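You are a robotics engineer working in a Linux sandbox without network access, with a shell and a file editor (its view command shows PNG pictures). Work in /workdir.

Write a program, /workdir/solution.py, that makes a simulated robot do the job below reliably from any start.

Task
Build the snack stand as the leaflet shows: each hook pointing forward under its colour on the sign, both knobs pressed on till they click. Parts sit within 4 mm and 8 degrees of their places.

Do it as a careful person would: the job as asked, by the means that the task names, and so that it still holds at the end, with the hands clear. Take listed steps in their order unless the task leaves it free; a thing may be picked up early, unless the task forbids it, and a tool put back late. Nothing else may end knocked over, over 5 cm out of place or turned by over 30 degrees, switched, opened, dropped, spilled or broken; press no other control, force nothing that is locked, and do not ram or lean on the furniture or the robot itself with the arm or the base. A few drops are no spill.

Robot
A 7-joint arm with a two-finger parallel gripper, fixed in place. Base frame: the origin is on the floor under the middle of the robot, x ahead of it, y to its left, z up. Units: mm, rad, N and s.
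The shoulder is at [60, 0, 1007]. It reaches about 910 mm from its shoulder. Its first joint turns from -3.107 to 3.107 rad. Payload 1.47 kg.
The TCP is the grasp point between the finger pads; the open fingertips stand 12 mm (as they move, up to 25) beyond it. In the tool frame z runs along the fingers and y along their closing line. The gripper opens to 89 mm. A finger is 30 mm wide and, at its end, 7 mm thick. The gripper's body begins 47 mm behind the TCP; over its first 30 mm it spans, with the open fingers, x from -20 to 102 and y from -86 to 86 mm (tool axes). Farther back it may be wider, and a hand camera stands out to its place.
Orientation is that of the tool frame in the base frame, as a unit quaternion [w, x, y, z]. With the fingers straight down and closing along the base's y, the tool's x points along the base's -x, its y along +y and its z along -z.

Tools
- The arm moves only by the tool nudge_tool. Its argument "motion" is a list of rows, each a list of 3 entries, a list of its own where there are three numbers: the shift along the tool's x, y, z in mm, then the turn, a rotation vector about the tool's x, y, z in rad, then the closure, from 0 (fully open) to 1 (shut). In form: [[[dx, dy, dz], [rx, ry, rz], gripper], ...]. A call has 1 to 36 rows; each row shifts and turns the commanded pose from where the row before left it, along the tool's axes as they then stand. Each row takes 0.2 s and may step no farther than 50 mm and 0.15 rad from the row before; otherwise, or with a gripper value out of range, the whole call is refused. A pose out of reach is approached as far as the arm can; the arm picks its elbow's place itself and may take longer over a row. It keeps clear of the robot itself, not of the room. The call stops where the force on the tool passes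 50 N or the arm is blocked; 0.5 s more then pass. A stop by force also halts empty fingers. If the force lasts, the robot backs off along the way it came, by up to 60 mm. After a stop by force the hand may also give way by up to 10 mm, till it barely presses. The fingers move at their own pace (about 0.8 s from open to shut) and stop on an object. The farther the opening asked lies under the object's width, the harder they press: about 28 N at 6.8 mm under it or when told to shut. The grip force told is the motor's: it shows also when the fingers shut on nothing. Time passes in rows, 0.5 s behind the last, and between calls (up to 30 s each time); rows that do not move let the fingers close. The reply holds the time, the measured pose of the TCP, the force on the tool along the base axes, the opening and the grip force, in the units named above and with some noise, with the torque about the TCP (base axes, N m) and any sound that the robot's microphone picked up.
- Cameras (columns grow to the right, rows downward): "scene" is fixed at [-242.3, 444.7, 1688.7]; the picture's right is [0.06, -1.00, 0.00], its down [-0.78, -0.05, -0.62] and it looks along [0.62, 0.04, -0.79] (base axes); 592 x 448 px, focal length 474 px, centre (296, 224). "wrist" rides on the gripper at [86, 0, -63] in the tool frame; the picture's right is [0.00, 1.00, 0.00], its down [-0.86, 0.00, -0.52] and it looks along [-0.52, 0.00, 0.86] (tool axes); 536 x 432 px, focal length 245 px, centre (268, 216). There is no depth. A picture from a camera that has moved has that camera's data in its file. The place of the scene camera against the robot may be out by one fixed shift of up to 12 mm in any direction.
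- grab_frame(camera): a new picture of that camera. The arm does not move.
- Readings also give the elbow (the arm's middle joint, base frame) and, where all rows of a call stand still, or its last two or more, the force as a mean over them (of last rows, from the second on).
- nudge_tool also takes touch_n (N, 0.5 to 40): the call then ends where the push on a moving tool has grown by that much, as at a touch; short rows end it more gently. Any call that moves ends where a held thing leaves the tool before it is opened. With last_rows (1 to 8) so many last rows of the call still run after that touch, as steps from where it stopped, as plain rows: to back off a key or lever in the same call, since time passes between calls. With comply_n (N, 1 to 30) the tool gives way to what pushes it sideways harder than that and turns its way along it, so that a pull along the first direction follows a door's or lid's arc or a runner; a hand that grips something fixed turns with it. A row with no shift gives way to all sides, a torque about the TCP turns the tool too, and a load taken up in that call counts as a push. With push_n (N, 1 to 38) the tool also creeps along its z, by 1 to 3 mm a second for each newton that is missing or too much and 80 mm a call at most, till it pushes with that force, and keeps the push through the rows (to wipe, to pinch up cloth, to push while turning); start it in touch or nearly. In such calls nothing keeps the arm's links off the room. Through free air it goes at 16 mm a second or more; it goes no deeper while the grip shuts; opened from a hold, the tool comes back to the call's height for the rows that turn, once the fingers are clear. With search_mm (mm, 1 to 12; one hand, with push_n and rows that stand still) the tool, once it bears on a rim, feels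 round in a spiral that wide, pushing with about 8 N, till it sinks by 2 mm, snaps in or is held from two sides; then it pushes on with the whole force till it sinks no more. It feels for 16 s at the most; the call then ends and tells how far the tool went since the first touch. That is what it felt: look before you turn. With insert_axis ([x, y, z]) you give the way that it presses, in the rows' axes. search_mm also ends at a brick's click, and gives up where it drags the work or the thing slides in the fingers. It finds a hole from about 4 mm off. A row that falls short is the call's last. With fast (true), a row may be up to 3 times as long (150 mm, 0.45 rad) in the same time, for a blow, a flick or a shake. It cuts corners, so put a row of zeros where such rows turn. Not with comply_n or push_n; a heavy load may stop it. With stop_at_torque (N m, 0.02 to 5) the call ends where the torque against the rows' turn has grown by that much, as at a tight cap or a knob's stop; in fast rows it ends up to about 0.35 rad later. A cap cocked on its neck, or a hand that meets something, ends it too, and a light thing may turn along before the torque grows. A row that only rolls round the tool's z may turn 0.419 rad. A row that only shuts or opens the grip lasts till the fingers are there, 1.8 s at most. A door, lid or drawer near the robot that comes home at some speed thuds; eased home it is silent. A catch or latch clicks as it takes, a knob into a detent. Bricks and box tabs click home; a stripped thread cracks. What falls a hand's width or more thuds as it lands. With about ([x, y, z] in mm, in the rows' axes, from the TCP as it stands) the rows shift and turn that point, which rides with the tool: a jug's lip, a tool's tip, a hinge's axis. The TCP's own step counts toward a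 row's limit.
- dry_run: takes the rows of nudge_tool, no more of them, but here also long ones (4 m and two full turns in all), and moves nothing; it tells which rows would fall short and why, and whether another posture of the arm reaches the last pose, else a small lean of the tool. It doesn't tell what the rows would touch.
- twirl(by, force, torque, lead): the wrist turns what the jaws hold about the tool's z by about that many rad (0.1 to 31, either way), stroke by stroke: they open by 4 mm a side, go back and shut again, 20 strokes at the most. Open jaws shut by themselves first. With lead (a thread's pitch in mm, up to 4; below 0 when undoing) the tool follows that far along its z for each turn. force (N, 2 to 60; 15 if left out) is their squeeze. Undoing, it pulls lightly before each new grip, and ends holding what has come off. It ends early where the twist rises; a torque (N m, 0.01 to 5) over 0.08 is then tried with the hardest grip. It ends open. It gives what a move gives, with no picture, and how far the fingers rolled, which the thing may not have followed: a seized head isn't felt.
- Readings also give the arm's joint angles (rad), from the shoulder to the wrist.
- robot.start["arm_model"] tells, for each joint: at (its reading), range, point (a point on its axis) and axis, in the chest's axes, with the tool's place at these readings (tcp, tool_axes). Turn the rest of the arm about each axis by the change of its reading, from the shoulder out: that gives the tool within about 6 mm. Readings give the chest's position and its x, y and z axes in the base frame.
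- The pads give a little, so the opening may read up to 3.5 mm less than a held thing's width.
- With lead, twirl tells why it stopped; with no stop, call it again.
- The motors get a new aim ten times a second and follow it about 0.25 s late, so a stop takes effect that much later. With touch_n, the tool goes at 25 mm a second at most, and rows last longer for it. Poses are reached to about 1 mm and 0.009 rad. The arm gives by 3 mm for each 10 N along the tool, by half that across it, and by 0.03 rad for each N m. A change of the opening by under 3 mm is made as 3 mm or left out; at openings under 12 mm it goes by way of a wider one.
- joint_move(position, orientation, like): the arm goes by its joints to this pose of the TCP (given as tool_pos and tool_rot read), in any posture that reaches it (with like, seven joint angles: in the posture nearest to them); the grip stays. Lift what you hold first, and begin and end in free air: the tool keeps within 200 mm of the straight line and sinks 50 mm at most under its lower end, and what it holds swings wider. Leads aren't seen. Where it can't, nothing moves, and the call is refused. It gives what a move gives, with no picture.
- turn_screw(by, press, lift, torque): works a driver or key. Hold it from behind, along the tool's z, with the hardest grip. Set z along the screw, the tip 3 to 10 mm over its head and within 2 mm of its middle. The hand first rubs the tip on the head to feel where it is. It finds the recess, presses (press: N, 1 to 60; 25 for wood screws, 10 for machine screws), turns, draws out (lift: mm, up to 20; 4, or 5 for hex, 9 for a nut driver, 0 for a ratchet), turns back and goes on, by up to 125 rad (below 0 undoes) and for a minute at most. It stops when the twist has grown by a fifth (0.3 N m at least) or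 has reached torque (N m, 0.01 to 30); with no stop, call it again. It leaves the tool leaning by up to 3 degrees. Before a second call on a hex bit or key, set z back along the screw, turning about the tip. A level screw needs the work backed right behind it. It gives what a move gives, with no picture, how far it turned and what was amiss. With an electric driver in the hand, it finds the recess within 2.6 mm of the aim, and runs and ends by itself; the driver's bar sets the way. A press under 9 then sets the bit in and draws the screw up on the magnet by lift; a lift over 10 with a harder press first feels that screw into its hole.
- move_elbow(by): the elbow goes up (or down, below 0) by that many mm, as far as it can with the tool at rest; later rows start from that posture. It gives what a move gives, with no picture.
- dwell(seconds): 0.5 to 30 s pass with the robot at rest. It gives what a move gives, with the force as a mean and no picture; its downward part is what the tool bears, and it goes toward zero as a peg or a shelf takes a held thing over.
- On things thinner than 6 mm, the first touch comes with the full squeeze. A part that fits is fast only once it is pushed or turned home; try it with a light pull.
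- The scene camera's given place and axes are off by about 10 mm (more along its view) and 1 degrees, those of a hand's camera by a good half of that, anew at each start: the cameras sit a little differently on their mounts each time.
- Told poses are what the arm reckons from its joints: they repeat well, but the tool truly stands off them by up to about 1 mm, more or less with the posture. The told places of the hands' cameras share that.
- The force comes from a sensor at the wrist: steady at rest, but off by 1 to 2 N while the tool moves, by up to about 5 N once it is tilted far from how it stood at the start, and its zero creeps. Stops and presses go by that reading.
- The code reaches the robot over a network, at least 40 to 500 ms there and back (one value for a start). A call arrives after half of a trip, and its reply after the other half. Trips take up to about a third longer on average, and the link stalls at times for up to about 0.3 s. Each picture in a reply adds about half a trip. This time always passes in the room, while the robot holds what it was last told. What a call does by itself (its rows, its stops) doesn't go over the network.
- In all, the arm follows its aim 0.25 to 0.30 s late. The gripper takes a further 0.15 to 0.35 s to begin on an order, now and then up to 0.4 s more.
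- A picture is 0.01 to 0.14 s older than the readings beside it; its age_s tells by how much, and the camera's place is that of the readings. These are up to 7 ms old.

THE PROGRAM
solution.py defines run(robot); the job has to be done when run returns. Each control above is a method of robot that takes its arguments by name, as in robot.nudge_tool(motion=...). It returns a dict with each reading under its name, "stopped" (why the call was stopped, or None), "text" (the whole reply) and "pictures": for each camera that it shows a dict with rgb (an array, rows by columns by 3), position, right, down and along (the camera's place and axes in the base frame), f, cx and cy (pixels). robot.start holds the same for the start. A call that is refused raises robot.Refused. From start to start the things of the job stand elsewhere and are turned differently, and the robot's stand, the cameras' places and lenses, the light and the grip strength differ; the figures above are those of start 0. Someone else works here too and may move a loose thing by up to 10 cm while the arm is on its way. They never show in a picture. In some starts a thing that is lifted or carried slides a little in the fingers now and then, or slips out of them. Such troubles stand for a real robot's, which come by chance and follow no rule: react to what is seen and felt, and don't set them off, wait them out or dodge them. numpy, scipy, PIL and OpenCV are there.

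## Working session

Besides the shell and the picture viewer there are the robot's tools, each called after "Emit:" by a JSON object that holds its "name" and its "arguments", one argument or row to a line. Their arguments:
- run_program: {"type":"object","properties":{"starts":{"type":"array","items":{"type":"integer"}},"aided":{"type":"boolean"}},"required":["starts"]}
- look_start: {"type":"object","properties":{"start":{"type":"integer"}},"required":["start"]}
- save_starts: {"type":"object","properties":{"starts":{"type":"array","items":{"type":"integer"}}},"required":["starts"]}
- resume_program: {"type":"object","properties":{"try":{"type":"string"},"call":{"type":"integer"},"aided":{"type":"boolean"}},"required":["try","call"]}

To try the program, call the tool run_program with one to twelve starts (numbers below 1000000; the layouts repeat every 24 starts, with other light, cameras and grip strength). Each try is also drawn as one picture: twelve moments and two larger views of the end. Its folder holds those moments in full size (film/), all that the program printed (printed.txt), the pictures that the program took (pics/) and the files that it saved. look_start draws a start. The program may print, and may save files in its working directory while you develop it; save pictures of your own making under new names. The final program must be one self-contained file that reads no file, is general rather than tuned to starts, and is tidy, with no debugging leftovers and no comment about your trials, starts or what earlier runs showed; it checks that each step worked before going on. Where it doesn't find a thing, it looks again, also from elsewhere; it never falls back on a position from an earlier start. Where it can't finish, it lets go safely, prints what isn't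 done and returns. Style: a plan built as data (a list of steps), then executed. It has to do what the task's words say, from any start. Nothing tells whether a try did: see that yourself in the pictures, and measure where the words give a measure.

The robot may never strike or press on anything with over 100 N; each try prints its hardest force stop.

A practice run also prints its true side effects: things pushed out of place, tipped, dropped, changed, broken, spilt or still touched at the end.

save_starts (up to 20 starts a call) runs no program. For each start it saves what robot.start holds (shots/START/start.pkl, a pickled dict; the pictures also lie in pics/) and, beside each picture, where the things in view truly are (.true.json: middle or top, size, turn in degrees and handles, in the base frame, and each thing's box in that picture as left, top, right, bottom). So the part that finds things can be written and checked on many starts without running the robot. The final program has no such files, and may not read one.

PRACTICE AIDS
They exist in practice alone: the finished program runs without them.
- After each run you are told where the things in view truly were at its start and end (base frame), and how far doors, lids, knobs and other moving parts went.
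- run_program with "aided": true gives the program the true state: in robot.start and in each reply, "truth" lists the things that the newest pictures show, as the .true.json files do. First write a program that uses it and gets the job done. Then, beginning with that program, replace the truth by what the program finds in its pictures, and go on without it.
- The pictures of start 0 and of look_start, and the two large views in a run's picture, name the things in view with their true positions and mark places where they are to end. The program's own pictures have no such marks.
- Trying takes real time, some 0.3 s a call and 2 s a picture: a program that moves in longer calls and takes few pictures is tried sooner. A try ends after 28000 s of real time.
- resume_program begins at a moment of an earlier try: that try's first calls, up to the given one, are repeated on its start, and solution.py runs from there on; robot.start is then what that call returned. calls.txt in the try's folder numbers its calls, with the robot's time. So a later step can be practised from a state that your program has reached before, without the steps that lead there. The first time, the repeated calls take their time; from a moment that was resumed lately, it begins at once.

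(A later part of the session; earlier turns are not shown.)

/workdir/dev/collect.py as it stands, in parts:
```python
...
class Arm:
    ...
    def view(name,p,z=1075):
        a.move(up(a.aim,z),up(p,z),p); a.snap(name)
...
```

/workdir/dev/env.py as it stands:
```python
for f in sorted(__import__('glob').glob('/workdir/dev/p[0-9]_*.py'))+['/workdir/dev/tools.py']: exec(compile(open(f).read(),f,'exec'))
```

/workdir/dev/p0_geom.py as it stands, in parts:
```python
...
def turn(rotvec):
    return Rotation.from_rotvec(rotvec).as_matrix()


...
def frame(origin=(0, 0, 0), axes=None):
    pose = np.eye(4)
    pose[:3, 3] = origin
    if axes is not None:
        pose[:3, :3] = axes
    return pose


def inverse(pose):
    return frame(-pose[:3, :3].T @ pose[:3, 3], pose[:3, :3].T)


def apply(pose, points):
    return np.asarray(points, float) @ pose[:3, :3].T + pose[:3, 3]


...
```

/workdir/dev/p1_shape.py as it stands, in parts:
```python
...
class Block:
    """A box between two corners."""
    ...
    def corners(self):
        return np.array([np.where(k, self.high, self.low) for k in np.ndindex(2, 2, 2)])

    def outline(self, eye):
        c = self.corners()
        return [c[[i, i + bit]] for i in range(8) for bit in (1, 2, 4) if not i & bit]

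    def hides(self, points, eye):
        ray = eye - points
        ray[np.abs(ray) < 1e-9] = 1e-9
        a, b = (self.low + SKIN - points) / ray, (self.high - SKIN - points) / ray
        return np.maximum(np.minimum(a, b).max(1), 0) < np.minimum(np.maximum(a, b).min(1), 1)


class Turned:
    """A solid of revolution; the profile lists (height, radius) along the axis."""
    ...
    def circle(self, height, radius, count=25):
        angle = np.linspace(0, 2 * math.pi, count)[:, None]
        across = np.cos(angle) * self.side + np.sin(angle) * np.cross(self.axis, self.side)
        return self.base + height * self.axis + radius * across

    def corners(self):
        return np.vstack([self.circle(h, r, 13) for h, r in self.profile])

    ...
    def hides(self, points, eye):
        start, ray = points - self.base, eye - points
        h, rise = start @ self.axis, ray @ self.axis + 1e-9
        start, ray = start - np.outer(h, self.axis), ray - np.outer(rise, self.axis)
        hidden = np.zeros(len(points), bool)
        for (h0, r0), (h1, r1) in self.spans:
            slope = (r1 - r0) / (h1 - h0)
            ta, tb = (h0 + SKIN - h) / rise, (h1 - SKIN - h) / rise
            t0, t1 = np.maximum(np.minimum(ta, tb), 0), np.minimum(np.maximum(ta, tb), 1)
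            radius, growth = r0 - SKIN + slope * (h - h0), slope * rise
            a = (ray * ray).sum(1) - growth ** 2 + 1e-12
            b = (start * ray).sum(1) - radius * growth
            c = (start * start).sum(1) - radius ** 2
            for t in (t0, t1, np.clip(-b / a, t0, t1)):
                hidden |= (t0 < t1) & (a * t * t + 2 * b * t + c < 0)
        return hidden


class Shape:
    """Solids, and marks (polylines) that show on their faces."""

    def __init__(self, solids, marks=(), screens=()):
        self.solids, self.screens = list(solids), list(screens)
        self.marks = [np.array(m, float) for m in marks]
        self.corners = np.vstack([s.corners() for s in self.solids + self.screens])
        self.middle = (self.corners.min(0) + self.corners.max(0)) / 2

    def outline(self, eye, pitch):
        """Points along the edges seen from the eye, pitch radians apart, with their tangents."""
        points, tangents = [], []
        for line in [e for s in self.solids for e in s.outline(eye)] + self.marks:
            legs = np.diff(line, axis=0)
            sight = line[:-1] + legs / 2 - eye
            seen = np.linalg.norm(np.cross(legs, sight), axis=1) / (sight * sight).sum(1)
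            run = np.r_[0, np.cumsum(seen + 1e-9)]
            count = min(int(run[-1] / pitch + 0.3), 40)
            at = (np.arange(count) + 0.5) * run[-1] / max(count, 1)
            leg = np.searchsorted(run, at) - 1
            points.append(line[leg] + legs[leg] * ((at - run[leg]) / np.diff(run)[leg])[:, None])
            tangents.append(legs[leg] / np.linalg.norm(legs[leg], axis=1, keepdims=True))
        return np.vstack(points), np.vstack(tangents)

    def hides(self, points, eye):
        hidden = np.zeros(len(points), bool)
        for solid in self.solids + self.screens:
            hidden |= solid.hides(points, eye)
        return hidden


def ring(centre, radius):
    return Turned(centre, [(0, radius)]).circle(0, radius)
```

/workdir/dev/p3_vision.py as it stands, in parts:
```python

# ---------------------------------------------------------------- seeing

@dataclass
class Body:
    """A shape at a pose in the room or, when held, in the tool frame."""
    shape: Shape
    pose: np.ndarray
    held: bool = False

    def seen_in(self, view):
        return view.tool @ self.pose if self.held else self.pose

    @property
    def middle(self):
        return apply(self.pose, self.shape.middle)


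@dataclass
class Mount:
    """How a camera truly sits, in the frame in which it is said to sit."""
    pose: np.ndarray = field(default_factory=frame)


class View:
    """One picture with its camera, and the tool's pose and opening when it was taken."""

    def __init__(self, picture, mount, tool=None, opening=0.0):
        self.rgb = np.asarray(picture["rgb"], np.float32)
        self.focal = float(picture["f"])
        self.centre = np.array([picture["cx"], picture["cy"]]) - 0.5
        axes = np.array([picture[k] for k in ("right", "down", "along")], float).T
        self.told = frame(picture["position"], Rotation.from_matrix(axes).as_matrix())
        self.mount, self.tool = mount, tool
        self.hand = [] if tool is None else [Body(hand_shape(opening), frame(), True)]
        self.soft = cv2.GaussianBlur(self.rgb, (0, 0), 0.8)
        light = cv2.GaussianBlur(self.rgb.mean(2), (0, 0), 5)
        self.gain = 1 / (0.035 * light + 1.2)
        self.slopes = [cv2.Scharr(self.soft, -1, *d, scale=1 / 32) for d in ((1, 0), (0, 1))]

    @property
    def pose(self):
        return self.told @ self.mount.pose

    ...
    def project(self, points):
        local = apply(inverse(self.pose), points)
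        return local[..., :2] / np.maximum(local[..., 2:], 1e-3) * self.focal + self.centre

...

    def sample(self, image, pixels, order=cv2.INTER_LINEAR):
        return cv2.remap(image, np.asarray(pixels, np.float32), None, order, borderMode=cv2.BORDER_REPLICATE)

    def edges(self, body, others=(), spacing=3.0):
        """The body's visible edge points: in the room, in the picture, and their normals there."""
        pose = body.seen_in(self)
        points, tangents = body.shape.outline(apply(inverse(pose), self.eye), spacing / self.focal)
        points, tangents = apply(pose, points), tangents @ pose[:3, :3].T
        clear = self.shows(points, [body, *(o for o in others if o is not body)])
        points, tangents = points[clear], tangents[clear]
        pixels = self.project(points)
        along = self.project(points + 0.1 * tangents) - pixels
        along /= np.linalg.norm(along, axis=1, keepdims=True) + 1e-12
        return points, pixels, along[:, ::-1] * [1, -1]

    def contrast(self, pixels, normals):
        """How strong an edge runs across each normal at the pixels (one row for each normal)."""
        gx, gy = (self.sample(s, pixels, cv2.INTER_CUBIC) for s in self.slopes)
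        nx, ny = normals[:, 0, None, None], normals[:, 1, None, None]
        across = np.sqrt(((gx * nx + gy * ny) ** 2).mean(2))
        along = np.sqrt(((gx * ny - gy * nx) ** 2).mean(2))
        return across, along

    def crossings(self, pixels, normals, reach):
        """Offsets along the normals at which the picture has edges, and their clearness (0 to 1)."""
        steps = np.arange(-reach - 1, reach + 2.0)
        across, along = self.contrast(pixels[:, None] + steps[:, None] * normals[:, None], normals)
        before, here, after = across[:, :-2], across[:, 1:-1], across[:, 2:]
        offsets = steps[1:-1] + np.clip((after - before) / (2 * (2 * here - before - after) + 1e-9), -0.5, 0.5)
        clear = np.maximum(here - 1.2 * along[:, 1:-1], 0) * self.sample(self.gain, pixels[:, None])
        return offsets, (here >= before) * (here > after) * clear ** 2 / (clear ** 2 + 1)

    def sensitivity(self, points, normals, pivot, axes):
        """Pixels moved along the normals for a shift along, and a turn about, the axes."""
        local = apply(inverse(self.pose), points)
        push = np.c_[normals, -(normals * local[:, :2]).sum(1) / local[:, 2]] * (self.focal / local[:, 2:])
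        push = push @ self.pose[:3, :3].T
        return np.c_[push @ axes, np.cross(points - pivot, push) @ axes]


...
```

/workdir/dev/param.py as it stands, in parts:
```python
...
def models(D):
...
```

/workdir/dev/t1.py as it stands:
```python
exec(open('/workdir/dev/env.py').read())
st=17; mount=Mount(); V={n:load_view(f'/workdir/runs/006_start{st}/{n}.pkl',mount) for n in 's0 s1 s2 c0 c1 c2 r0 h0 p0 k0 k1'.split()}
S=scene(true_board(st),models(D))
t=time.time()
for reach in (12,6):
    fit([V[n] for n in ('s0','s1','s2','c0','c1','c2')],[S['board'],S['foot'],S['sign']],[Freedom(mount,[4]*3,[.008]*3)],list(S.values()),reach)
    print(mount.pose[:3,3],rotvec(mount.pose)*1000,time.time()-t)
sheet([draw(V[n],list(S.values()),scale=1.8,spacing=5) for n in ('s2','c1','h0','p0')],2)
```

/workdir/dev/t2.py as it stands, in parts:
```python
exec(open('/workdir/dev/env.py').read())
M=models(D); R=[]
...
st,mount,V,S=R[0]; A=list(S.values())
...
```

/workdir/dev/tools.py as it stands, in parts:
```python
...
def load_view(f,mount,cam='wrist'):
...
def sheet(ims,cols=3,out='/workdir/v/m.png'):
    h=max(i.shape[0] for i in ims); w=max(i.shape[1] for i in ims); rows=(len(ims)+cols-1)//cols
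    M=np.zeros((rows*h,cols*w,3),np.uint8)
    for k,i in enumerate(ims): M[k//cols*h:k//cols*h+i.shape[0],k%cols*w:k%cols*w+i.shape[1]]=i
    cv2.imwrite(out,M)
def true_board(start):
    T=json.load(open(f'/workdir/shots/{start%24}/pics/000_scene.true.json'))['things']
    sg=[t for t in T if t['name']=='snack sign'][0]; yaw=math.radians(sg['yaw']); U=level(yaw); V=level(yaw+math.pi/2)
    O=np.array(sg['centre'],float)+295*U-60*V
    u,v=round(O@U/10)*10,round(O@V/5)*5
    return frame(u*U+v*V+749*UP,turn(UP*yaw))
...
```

View /workdir/v/m.png

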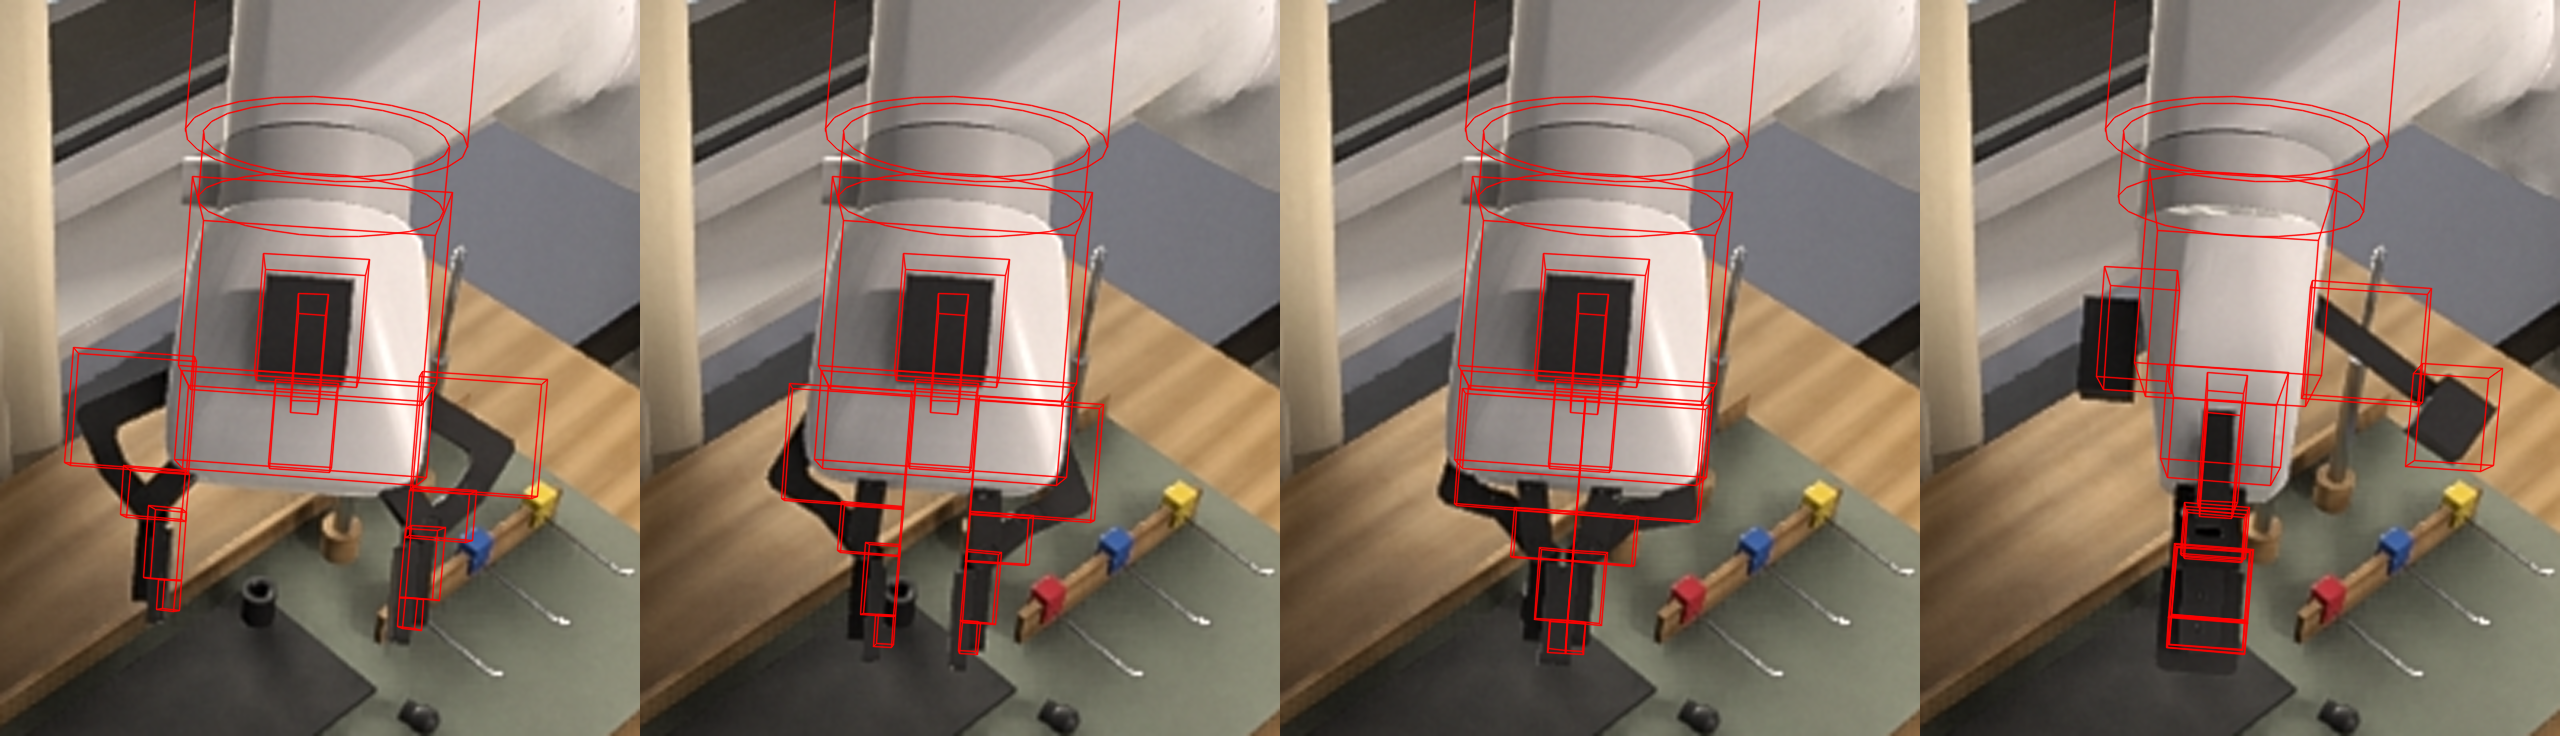

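```bash
cd /workdir; cat > /tmp/a.py <<'E'
exec(open('/workdir/dev/env.py').read())
m=Mount(frame([-0.33,7.46,2.77],turn(np.array([7.73,3.07,4.44])/1000))); B=true_board(1)
def rect(v,z,u0,u1,v0,v1,s=3):
    U,V=np.meshgrid(np.arange(u0,u1,1/s),np.arange(v1,v0,-1/s)); P=apply(B,np.stack([U,V,0*U+z],-1))
    im=v.sample(v.rgb,v.project(P),cv2.INTER_CUBIC); im=(255*(np.clip(im,0,255)/255)**.7).astype(np.uint8)[:,:,::-1].copy()
    for u in range(u0//20*20,u1,20): cv2.line(im,(int((u-u0)*s),0),(int((u-u0)*s),8),(0,0,255)); cv2.putText(im,str(u),(int((u-u0)*s)-14,20),0,.35,(0,0,255))
    for w in range(v0//20*20,v1,20): cv2.line(im,(0,int((v1-w)*s)),(8,int((v1-w)*s)),(0,0,255)); cv2.putText(im,str(w),(10,int((v1-w)*s)+4),0,.35,(0,0,255))
    e=apply(inverse(B),v.eye); cv2.putText(im,v.name[-8:]+str(e.round()),(60,40),0,.5,(0,255,255)); return im
for f in sorted(glob.glob('runs/007_start1/p*.pkl')):
    v=load_view(f,m); print(f[-8:],apply(inverse(B),v.eye).round(),end='; ')
sheet([rect(load_view(f'runs/007_start1/p{n:03d}.pkl',m),0,-440,-160,-110,110) for n in (64,72,140,165,184,3)],3)
E
python3 /tmp/a.py
```

```text
p003.pkl [  0. -21. 454.]; p005.pkl [-131.   71.  242.]; p007.pkl [  1.  10. 241.]; p009.pkl [132.  71. 242.]; p014.pkl [230. 140. 393.]; p020.pkl [-126.  138.  371.]; p028.pkl [-125.  136.  364.]; p032.pkl [-125.  137.  398.]; p037.pkl [321. 141. 393.]; p043.pkl [126. 141. 370.]; p051.pkl [124. 139. 362.]; p055.pkl [125. 139. 397.]; p057.pkl [-69.  49. 390.]; p059.pkl [ 72.  50. 389.]; p064.pkl [-346.  -27.  236.]; p069.pkl [-424.  -85.   91.]; p072.pkl [-250.    8.  342.]; p073.pkl [-631. -355.  871.]; p076.pkl [-78.  99. 365.]; p079.pkl [-77. 100. 252.]; p082.pkl [-77.  39. 332.]; p087.pkl [290.  24. 163.]; p092.pkl [ 78. 102. 306.]; p097.pkl [ 78. 102. 313.];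 p103.pkl [213.  23. 163.]; p108.pkl [  0. 102. 306.]; p114.pkl [  0. 102. 313.]; p120.pkl [449.  25. 164.]; p125.pkl [  1. 102. 305.]; p135.pkl [ -0. 101. 313.]; p140.pkl [-295.   -6.  251.]; p145.pkl [-374.   61.  109.]; p148.pkl [-79.  60. 390.]; p149.pkl [-631. -355.  871.]; p155.pkl [-78. 100. 382.]; p157.pkl [-78. 100. 292.]; p160.pkl [-79.  39. 363.]; p165.pkl [  31. -142.  175.]; p170.pkl [-15. -59.  91.]; p175.pkl [-106.   22.  396.]; p177.pkl [-107.   21.  371.]; p181.pkl [-107.   20.  356.]; p184.pkl [-106.   22.  386.]; p191.pkl [ 113. -123.  174.]; p196.pkl [ 96. -41.  90.]; 
```

View /workdir/v/m.png

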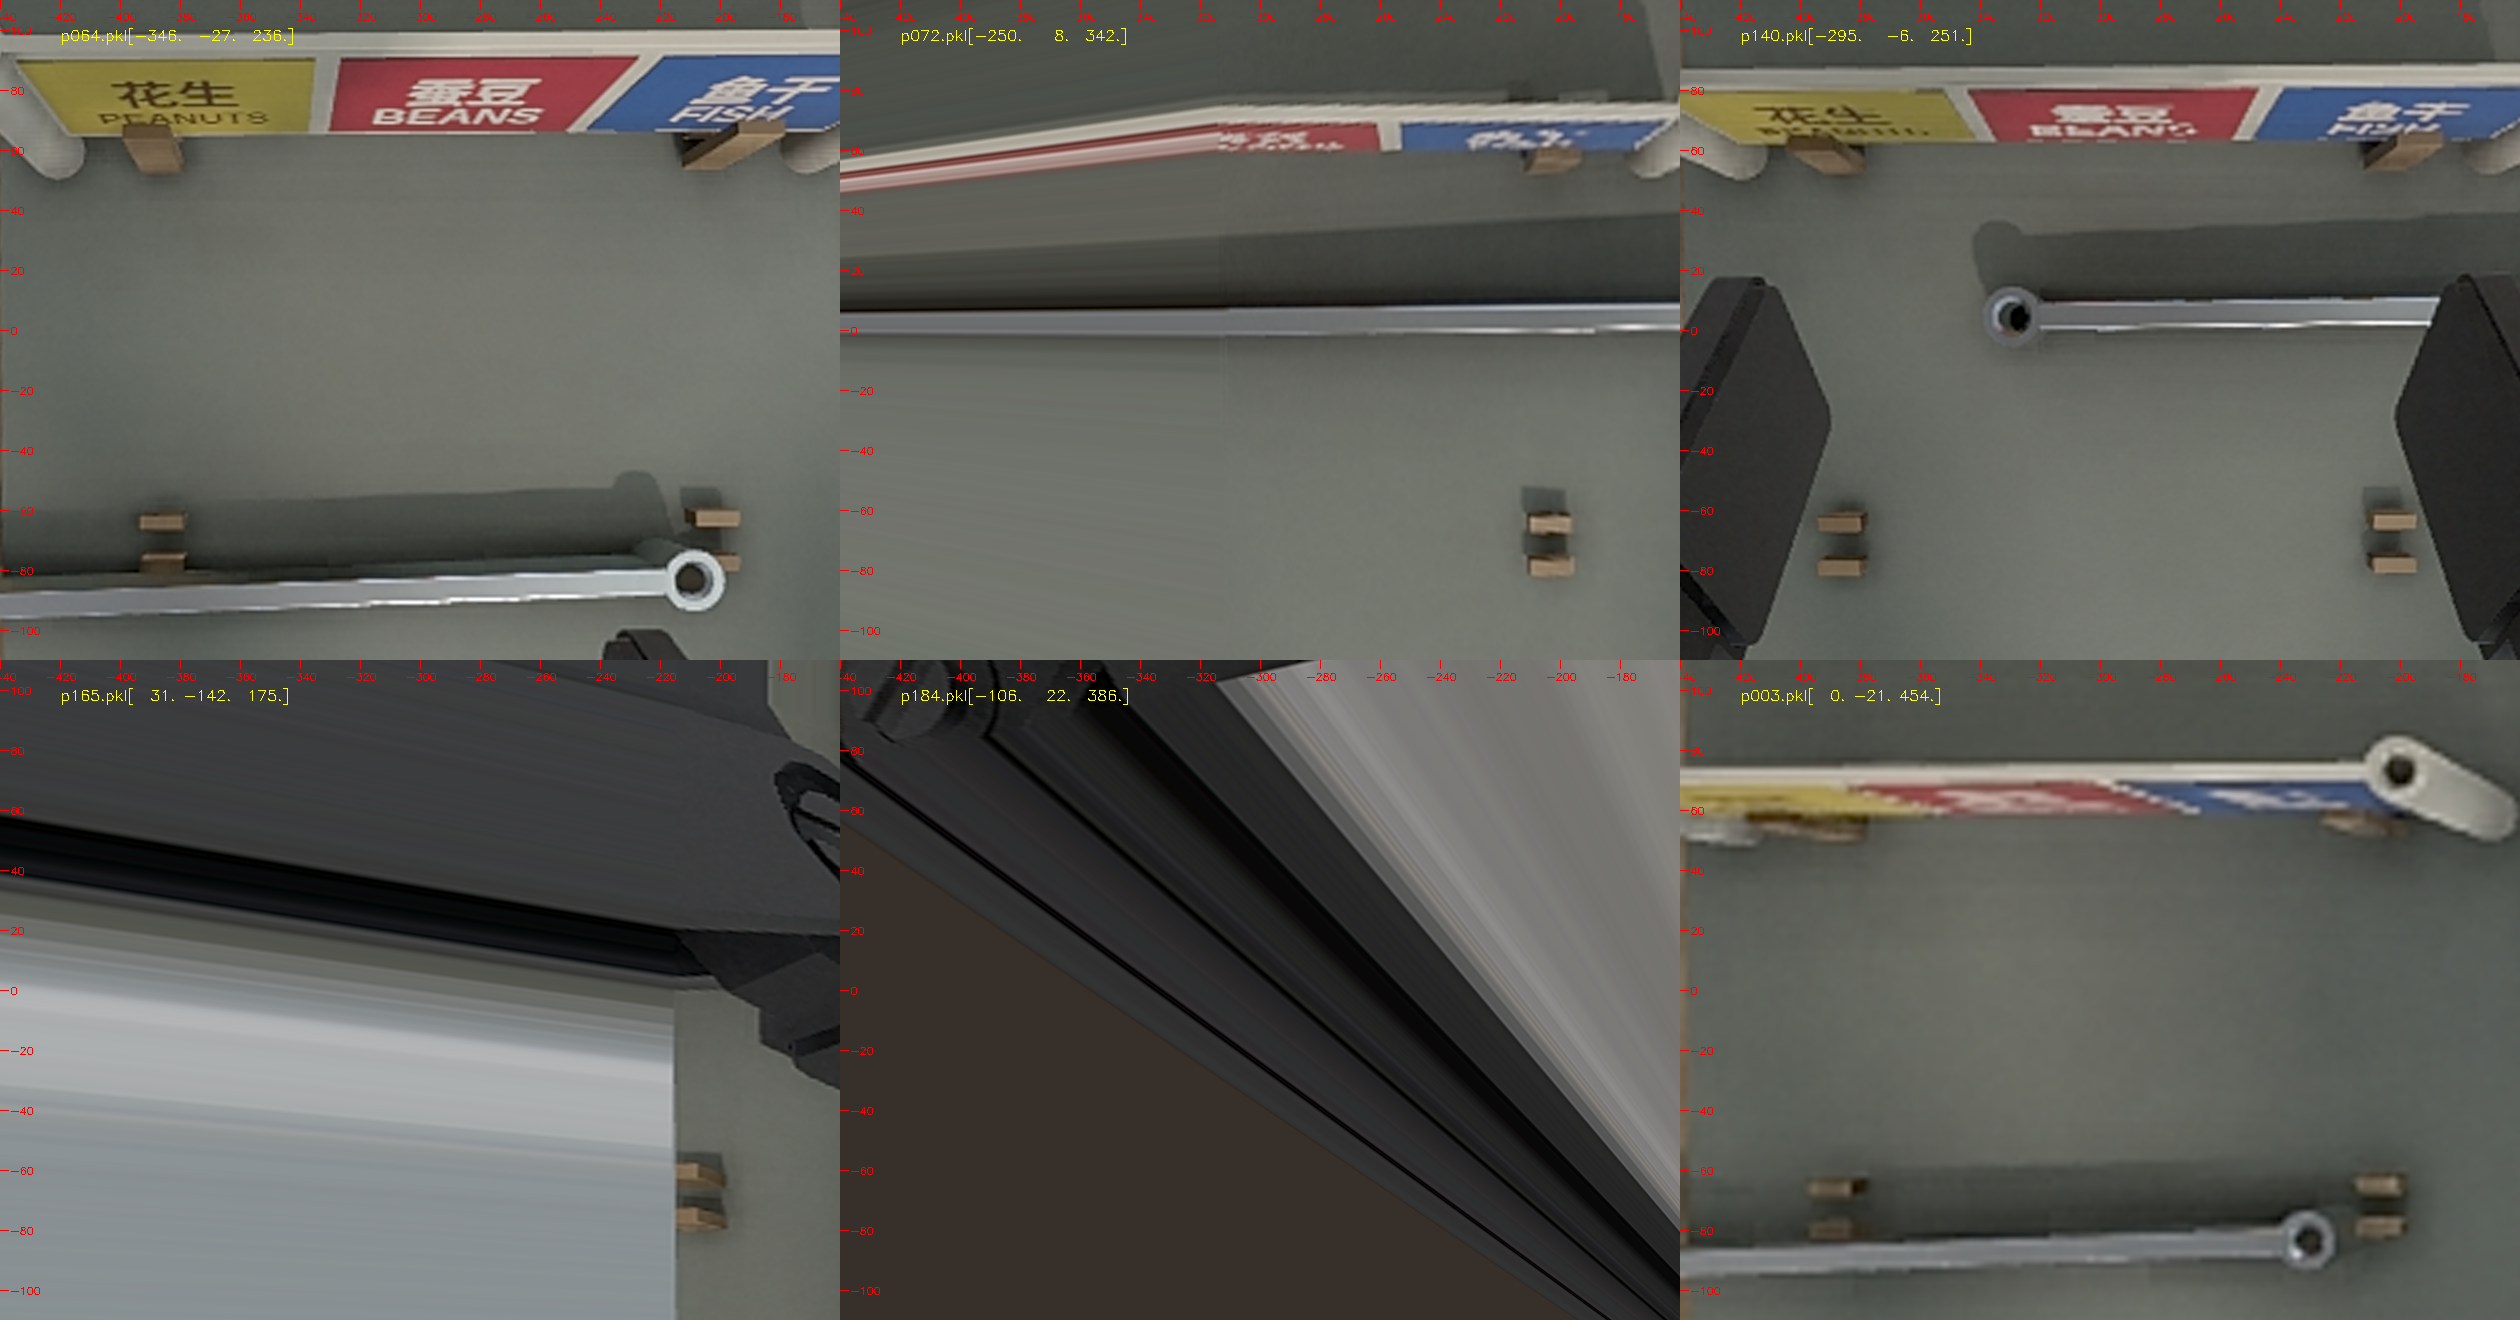

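```bash
cd /workdir; mkdir -p old; cp -r dev old/dev_ctx2; rm dev/p5_arm.py dev/t1.py dev/t2.py dev/param.py dev/base.py dev/collect.py dev/D.pkl
cat > dev/p0_geom.py <<'E'
"""Builds the snack stand: posts, rail, hooks, sign and knobs, in the leaflet's order.

Things are found by fitting the edges of their models to the pictures. Grips, routes and
viewpoints are chosen against the same models. Units are mm, rad and N; poses are 4 x 4 matrices.
"""

import itertools
import math
from dataclasses import dataclass, field
from functools import cached_property
from typing import Callable

import cv2
import numpy as np
from scipy.spatial.transform import Rotation

# ---------------------------------------------------------------- geometry

X, Y, UP = np.eye(3)
FINGERS_DOWN = np.diag([1.0, -1.0, -1.0])


def norm(v):
    return np.linalg.norm(v, axis=-1)


def dot(a, b):
    return (a * b).sum(-1)


def unit(v):
    return np.asarray(v, float) / np.maximum(norm(v), 1e-12)[..., None]


def wrap(angle):
    return (angle + math.pi) % math.tau - math.pi


def around(count):
    """So many angles, evenly spread over a full turn."""
    return np.arange(count) * math.tau / count


def turn(vector):
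    return Rotation.from_rotvec(vector).as_matrix()


def rotvec(matrix):
    return Rotation.from_matrix(matrix[..., :3, :3]).as_rotvec()


def frame(origin=(0, 0, 0), axes=None):
    pose = np.eye(4)
    pose[:3, 3] = origin
    if axes is not None:
        pose[:3, :3] = axes
    return pose


def spin(angle, axis=UP):
    return frame(axes=turn(axis * angle))


inverse = np.linalg.inv


def apply(pose, points):
    return np.asarray(points, float) @ pose[:3, :3].T + pose[:3, 3]


def shifted(pose, by):
    moved = np.array(pose)
    moved[..., :3, 3] += by
    return moved


def bearing_of(v):
    return math.atan2(v[1], v[0])


def swing(start, end):
    """The shortest turn from one direction to another, as a rotation vector."""
    hinge = np.cross(start, end)
    return (unit(hinge) if norm(hinge) > 1e-9 else X) * math.atan2(norm(hinge), dot(start, end))


def tool_axes(bearing, tilt=0.0):
    """Camera side towards the bearing, fingers swung that way from straight down by tilt."""
    return turn(UP * bearing) @ turn(-Y * tilt) @ FINGERS_DOWN

E
python3 - <<'E'
s=open('/workdir/dev/p1_shape.py').read()
s=s.replace('''    def outline(self, eye):
        c = self.corners()
''','''    def prisms(self):
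        return [(frame((self.low + self.high) / 2), [*(self.high - self.low) / 2, 0])]

    def outline(self, eye):
        c = self.corners()
''')
s=s.replace('''    def outline(self, eye):
        lines = [self.circle''','''    def prisms(self):
        axes = turn(swing(UP, self.axis))
        return [(frame(self.base + self.axis * (h0 + h1) / 2, axes), [0, 0, (h1 - h0) / 2, max(r0, r1)])
                for (h0, r0), (h1, r1) in self.spans]

    def outline(self, eye):
        lines = [self.circle''')
s=s.replace('''class Shape:
    """Solids, and marks (polylines) that show on their faces."""

    def __init__(self, solids, marks=(), screens=()):
        self.solids, self.screens = list(solids), list(screens)
        self.marks = [np.array(m, float) for m in marks]
        self.corners = np.vstack([s.corners() for s in self.solids + self.screens])
        self.middle = (self.corners.min(0) + self.corners.max(0)) / 2
''','''@dataclass
class Hull:
    """Boxes and cylinders to keep apart: their frames, and their half sizes with their radius."""
    frames: np.ndarray
    sizes: np.ndarray

    def __add__(self, other):
        return Hull(np.concatenate([self.frames, other.frames]), np.concatenate([self.sizes, other.sizes]))

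    def at(self, pose):
        return Hull(pose @ self.frames, self.sizes)

    @cached_property
    def bounds(self):
        return self.sizes[:, :3] + self.sizes[:, 3:] * [1, 1, 0]

    def gaps(self, poses, other, far=20.0):
        """The gap to the other hull, up to far, when this one is carried to each of the poses."""
        frames = np.reshape(poses, (-1, 1, 4, 4)) @ self.frames
        back = inverse(other.frames)[:, :3]
        local = (frames[..., 3] @ back.reshape(-1, 4).T).reshape(*frames.shape[:2], -1, 3)
        rough = norm(np.maximum(np.abs(local) - other.bounds, 0)) - norm(self.bounds)[:, None]
        pose, own, its = np.nonzero(rough < far)
        a, b = frames[pose, own, :3].swapaxes(1, 2), other.frames[its, :3].swapaxes(1, 2)
        crosses = np.cross(a[:, :3, None], b[:, None, :3]).reshape(-1, 9, 3)
        ways = unit(np.concatenate([a[:, :3], b[:, :3], crosses + 1e-6], 1))
        room = np.abs(dot(ways, (a - b)[:, 3:]))
        for axes, size in ((a[:, :3], self.sizes[own]), (b[:, :3], other.sizes[its])):
            cos = np.abs(ways @ axes.swapaxes(1, 2))
            room -= dot(cos, size[:, None, :3]) + size[:, 3:] * np.sqrt(np.maximum(1 - cos[..., 2] ** 2, 0))
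        gaps = np.full(len(frames), far)
        np.minimum.at(gaps, pose, room.max(1, initial=-np.inf))
        return gaps


class Shape:
    """Solids, marks (polylines) that show on their faces, and rough solids with no known edges."""

    def __init__(self, solids, marks=(), rough=()):
        self.solids, self.bulk = list(solids), [*solids, *rough]
        self.marks = [np.array(m, float) for m in marks]
        self.corners = np.vstack([s.corners() for s in self.bulk])
        self.middle = (self.corners.min(0) + self.corners.max(0)) / 2
        self.radius = norm(self.corners - self.middle).max()
        self.hull = Hull(*map(np.array, zip(*(p for s in self.bulk for p in s.prisms()))))
''')
s=s.replace("for solid in self.solids + self.screens:","for solid in self.bulk:")
s=s.replace("np.linalg.norm(np.cross(legs, sight), axis=1) / (sight * sight).sum(1)","norm(np.cross(legs, sight)) / dot(sight, sight)")
s=s.replace("legs[leg] / np.linalg.norm(legs[leg], axis=1, keepdims=True)","unit(legs[leg])")
s=s.replace("(ray * ray).sum(1)","dot(ray, ray)").replace("(start * ray).sum(1)","dot(start, ray)").replace("(start * start).sum(1)","dot(start, start)")
s=s.replace("np.linspace(0, 2 * math.pi, count)","np.linspace(0, math.tau, count)")
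s=s.replace("points, tangents = [], []\n","points, tangents = [np.zeros((0, 3))], [np.zeros((0, 3))]\n")
s=s.replace('''        hidden = np.zeros(len(points), bool)
        for solid in self.bulk:
            hidden |= solid.hides(points, eye)
        return hidden
''','''        near = norm(np.cross(unit(points - eye), self.middle - eye)) < self.radius
        if near.any():
            near[near] = np.any([solid.hides(points[near], eye) for solid in self.bulk], 0)
        return near
''')
open('/workdir/dev/p1_shape.py','w').write(s)
E
cat > dev/p2_parts.py <<'E'

# ---------------------------------------------------------------- the kit
# The board's frame has its origin in the middle of its top, x to the right and y to the back.

BOARD_HALF, BOARD_THICKNESS = np.array([440.0, 160.0]), 9.0
PLATE_LOW, PLATE_HIGH = np.array([-144.7, -14.5, 0]), np.array([144.7, 129.3, 5])
STAND_Y, SOCKET_TOP = 100.0, 37.5
POST_LENGTH, POST_SHOULDER = 263.0, 160.0
RAIL_HEIGHT, SIGN_HEIGHT, KNOB_LENGTH = 22.0, 70.0, 28.0
HOOK_CROWN, HOOK_HEIGHT = 12.0, 30.0
SIDES, FIELDS = (-125.0, 125.0), (-78.0, 0.0, 78.0)

POSTS_KEPT = [(230, 110, 0), (320, 110, 0)]
HOOKS_KEPT = [(210, 20, 45), (290, 20, 45), (370, 20, 45)]
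SIGN_KEPT = (-295, 60, 0)

POST_SEAT = 5.5
RAIL_SEAT = POST_SEAT + POST_SHOULDER
SIGN_SEAT = RAIL_SEAT + RAIL_HEIGHT
HOOK_SEAT = SIGN_SEAT + HOOK_CROWN
KNOB_SEAT = SIGN_SEAT + SIGN_HEIGHT


def field_border(x):
    return [(x + side * 35.7, -2.5, z) for side, z in ((-1, 21.5), (1, 21.5), (1, 66), (-1, 66), (-1, 21.5))]


def holders(y, gap, height):
    return [Block((x - 7, y + side * (gap + 2.5) - 2.5, 0), (x + 7, y + side * (gap + 2.5) + 2.5, height))
            for x in (-385, -205) for side in (-1, 1)]


def ground(points):
    """The height of the table, the board or the foot's plate at points of the board's frame."""
    flat = points[..., :2]
    on_plate = ((flat > PLATE_LOW[:2]) & (flat < PLATE_HIGH[:2])).all(-1)
    return np.where((np.abs(flat) < BOARD_HALF).all(-1), on_plate * PLATE_HIGH[2], -BOARD_THICKNESS)


BOARD = Shape([Block((*-BOARD_HALF, -BOARD_THICKNESS), (*BOARD_HALF, 0)), Block(PLATE_LOW, PLATE_HIGH),
               Block((-440, 152, 0), (440, 160, 25)), Block((180, 16, 0), (400, 24, 33)),
               *(Turned(at, [(0, 16), (30, 16)]) for at in POSTS_KEPT),
               *(Turned((x, STAND_Y, 0), [(PLATE_HIGH[2], 14), (SOCKET_TOP, 14)]) for x in SIDES),
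               *holders(-70, 5, 10), *holders(60, 3, 30)],
              [ring((x, STAND_Y, SOCKET_TOP), r) for x in SIDES for r in (8.3, 10.1)],
              [Block((-700, -300, -40), (700, 500, -BOARD_THICKNESS))])
LEAFLET = Shape([Block((-210, 0, 0), (210, 2, 297))])
LEAFLET_AT = frame((-325, 178, -BOARD_THICKNESS), turn(-X * 0.45))

POST = Shape([Turned((0, 0, 0), [(0, 7.7), (POST_SHOULDER, 7.7), (POST_SHOULDER, 3.6), (257, 3.6),
                                 (POST_LENGTH, 1.4)],
                     rims=[(0, 7.7), (POST_SHOULDER, 7.7), (POST_LENGTH, 1.4)])])
RAIL = Shape([Block((-117, -4.2, 0), (117, 4.2, RAIL_HEIGHT)),
              *(Turned((x, 0, 0), [(0, 9), (RAIL_HEIGHT, 9)]) for x in SIDES)],
             [ring((x, 0, z), 4.2) for x in SIDES for z in (0, RAIL_HEIGHT)])
HOOK = Shape([Block((-10.8, -9.6, -HOOK_CROWN), (10.8, 9.6, 0)),
              Block((-10.8, -9.6, -HOOK_HEIGHT), (10.8, -5, -1)),
              Block((-10.8, 5, -HOOK_HEIGHT), (10.8, 9.6, -1)),
              Turned((0, -9.6, -20.4), [(0, 1.3), (78, 1.3)], -Y, []),
              Turned((0, -87.6, -20.4), [(0, 1.3), (13.4, 1.3)], (0, -12, 6), [(13.4, 1.3)])])
SIGN = Shape([Block((-117, -2.4, 20.5), (117, 2.4, 69.5)),
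              *(Turned((x, 0, 0), [(0, 9.3), (SIGN_HEIGHT, 9.3)]) for x in SIDES)],
             [*(ring((x, 0, z), 4.6) for x in SIDES for z in (0, SIGN_HEIGHT)), *map(field_border, FIELDS)])
KNOB = Shape([Turned((0, 0, 0), [(0, 9), (9.5, 9), (9.5, 9.9), (22.7, 11.3), (KNOB_LENGTH, 6.3)],
                     rims=[(0, 9), (9.5, 9.5), (22.7, 11.3), (KNOB_LENGTH, 6.3)])],
             [ring((0, 0, 0), 5)])

# ---------------------------------------------------------------- the hand, in the tool frame

FULL_OPENING = 88.8
HAND_BODY = [Block((-22, -50, -80), (22, 50, -46)), Block((-34, -50, -150), (34, 50, -80)),
             Block((-50, -19, -120), (-22, 19, -78)), Turned((0, 0, 0), [(-300, 55), (-150, 55)])]
HAND_CAMERA = [Block((74, -14, -92), (104, 14, -52)), Block((30, -6, -122), (76, 6, -78))]
FINGER = ((15, 7, 0, 9), (15, 13, 9, 40), (12, 24, 36, 55), (7, 48, 52, 100))


def finger_reach(opening):
    """How far the fingertips stand beyond the TCP."""
    return 25 - 13 * (opening / FULL_OPENING) ** 2


def fingers(narrow, wide):
    """Blocks round all that the fingers sweep between two openings."""
    blocks = []
    for (half_width, thickness, front, back), side in itertools.product(FINGER, (-1, 1)):
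        inner, outer = sorted((side * narrow / 2, side * (wide / 2 + thickness)))
        blocks.append(Block((-half_width, inner, finger_reach(wide) - back),
                            (half_width, outer, finger_reach(narrow) - front)))
    return blocks


def hand_hull(narrow, wide=None):
    return Shape([], rough=HAND_BODY + HAND_CAMERA + fingers(narrow, wide or narrow)).hull

E
python3 - <<'E'
s=open('/workdir/dev/p3_vision.py').read()
a=s.index('@dataclass\nclass Body'); b=s.index('    def sample(self')
s=s[:a]+'''@dataclass(eq=False)
class Body:
    """A shape at a pose in the room or, when held, in the tool frame."""
    shape: Shape
    pose: np.ndarray
    held: bool = False

    def seen_in(self, view):
        return view.tool @ self.pose if self.held else self.pose

    @property
    def middle(self):
        return apply(self.pose, self.shape.middle)

    @property
    def hull(self):
        return self.shape.hull.at(self.pose)


@dataclass(eq=False)
class Mount:
    """How a camera truly sits, in the frame in which it is said to sit."""
    pose: np.ndarray = field(default_factory=frame)


class Camera:
    """A camera at some moment, with the tool's pose and opening at that moment."""

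    def __init__(self, picture, mount, tool, opening):
        axes = np.array([picture[k] for k in ("right", "down", "along")], float).T
        self.told = frame(picture["position"], Rotation.from_matrix(axes).as_matrix())
        self.focal, self.centre = float(picture["f"]), np.array([picture["cx"], picture["cy"]]) - 0.5
        self.size = np.array(np.shape(picture["rgb"])[1::-1])
        self.mount, self.tool = mount, tool
        self.hand = Body(Shape([], rough=HAND_BODY + fingers(opening - 1, opening + 2)), frame(), True)

    @property
    def pose(self):
        return self.told @ self.mount.pose

    @property
    def eye(self):
        return self.pose[:3, 3]

    def project(self, points):
        local = apply(inverse(self.pose), points)
        return local[..., :2] / np.maximum(local[..., 2:], 1e-3) * self.focal + self.centre

    def on_level(self, pixels, height):
        flat = (pixels - self.centre) / self.focal
        rays = np.concatenate([flat, np.ones_like(flat[..., :1])], -1) @ self.pose[:3, :3].T
        return self.eye + rays * (height - self.eye[2]) / np.minimum(rays[..., 2:], -1e-3)

    def shows(self, points, others=()):
        """Which of the points lie in the picture, hidden neither by the hand nor by the others."""
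        pixels = self.project(points)
        clear = ((pixels > 3) & (pixels < self.size - 4)).all(1)
        for body in [self.hand, *others]:
            into = inverse(body.seen_in(self))
            clear[clear] = ~body.shape.hides(apply(into, points[clear]), apply(into, self.eye))
        return clear


class View(Camera):
    """A camera with its picture."""

    def __init__(self, picture, mount, tool, opening):
        super().__init__(picture, mount, tool, opening)
        self.rgb = np.asarray(picture["rgb"], np.float32)
        self.soft = cv2.GaussianBlur(self.rgb, (0, 0), 0.8)
        self.gain = 1 / (0.035 * cv2.GaussianBlur(self.rgb.mean(2), (0, 0), 5) + 1.2)
        self.slopes = slopes_of(self.soft)

'''+s[b:]
s=s.replace('''    def sample(self, image, pixels, order=cv2.INTER_LINEAR):
        return cv2.remap(image, np.asarray(pixels, np.float32), None, order, borderMode=cv2.BORDER_REPLICATE)

''','')
s=s.replace('''@dataclass(eq=False)
class Body:''','''def sample(image, pixels, order=cv2.INTER_LINEAR):
    return cv2.remap(image, np.asarray(pixels, np.float32), None, order, borderMode=cv2.BORDER_REPLICATE)


def slopes_of(image):
    return [cv2.Scharr(image, -1, *way, scale=1 / 32) for way in ((1, 0), (0, 1))]


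def clearness_of(across, along, gain):
    """From 0 to 1: how surely a picture that changes so, across and along a line, has an edge there."""
    clear = np.maximum(across - 1.2 * along, 0) * gain
    return clear ** 2 / (clear ** 2 + 1)


@dataclass(eq=False)
class Body:''')
a=s.index('    def contrast(self'); b=s.index('    def sensitivity')
s=s[:a]+'''    def crossings(self, pixels, normals, reach):
        """Offsets along the normals at which the picture has edges, and their clearness."""
        steps = np.arange(-reach - 1, reach + 2.0)
        lines = pixels[:, None] + steps[:, None] * normals[:, None]
        gx, gy = (sample(s, lines, cv2.INTER_CUBIC) for s in self.slopes)
        nx, ny = normals[:, 0, None, None], normals[:, 1, None, None]
        across, along = (np.sqrt((g ** 2).mean(2)) for g in (gx * nx + gy * ny, gx * ny - gy * nx))
        before, here, after = across[:, :-2], across[:, 1:-1], across[:, 2:]
        offsets = steps[1:-1] + np.clip((after - before) / (4 * here - 2 * (before + after) + 1e-9), -0.5, 0.5)
        clearness = clearness_of(here, along[:, 1:-1], sample(self.gain, pixels[:, None]))
        return offsets, (here >= before) * (here > after) * clearness

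'''+s[b:]
s=s.replace('''        along = self.project(points + 0.1 * tangents) - pixels
        along /= np.linalg.norm(along, axis=1, keepdims=True) + 1e-12
''','''        along = unit(self.project(points + 0.1 * tangents) - pixels)
''')
s=s.replace("-(normals * local[:, :2]).sum(1) /","-dot(normals, local[:, :2]) /")
s=s.replace("# ---------------------------------------------------------------- seeing\n","# ---------------------------------------------------------------- seeing\n")
open('/workdir/dev/p3_vision.py','w').write(s)
E
cat > dev/p4_scan.py <<'E'

# ---------------------------------------------------------------- searching pictures

DIRECTIONS, LAYER, UNSEEN = 8, 6.0, 0.15


def unexplained(view, known, height):
    """A mask of the picture: 1 where a level shows, away from the edges of the known bodies."""
    grid = np.dstack(np.meshgrid(*(np.arange(1.5, n, 4) for n in view.size)))
    free = view.shows(view.on_level(grid, height).reshape(-1, 3), known).reshape(grid.shape[:2])
    mask = cv2.resize(free.astype(np.float32), tuple(view.size), interpolation=cv2.INTER_NEAREST)
    for body in known:
        _, pixels, normals = view.edges(body, known)
        dashes = pixels[:, None] + normals[:, None, ::-1] * [[4, -4], [-4, 4]]
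        cv2.polylines(mask, list(np.rint(dashes).astype(np.int32)), False, 0, 3)
    return mask


class Chart:
    """The edges of some pictures, drawn onto level sheets over a piece of ground."""

    def __init__(self, views, known, pose, half, pool, relief=ground):
        self.views, self.pose, self.pool = views, pose, pool
        self.masks = [unexplained(view, known, pose[2, 3] + 8) for view in views]
        self.step = 1.3 * pool * np.mean([(view.eye[2] - pose[2, 3]) / view.focal for view in views])
        self.sheets, self.relief = {}, relief
E
echo
```

```text
(no output)
```

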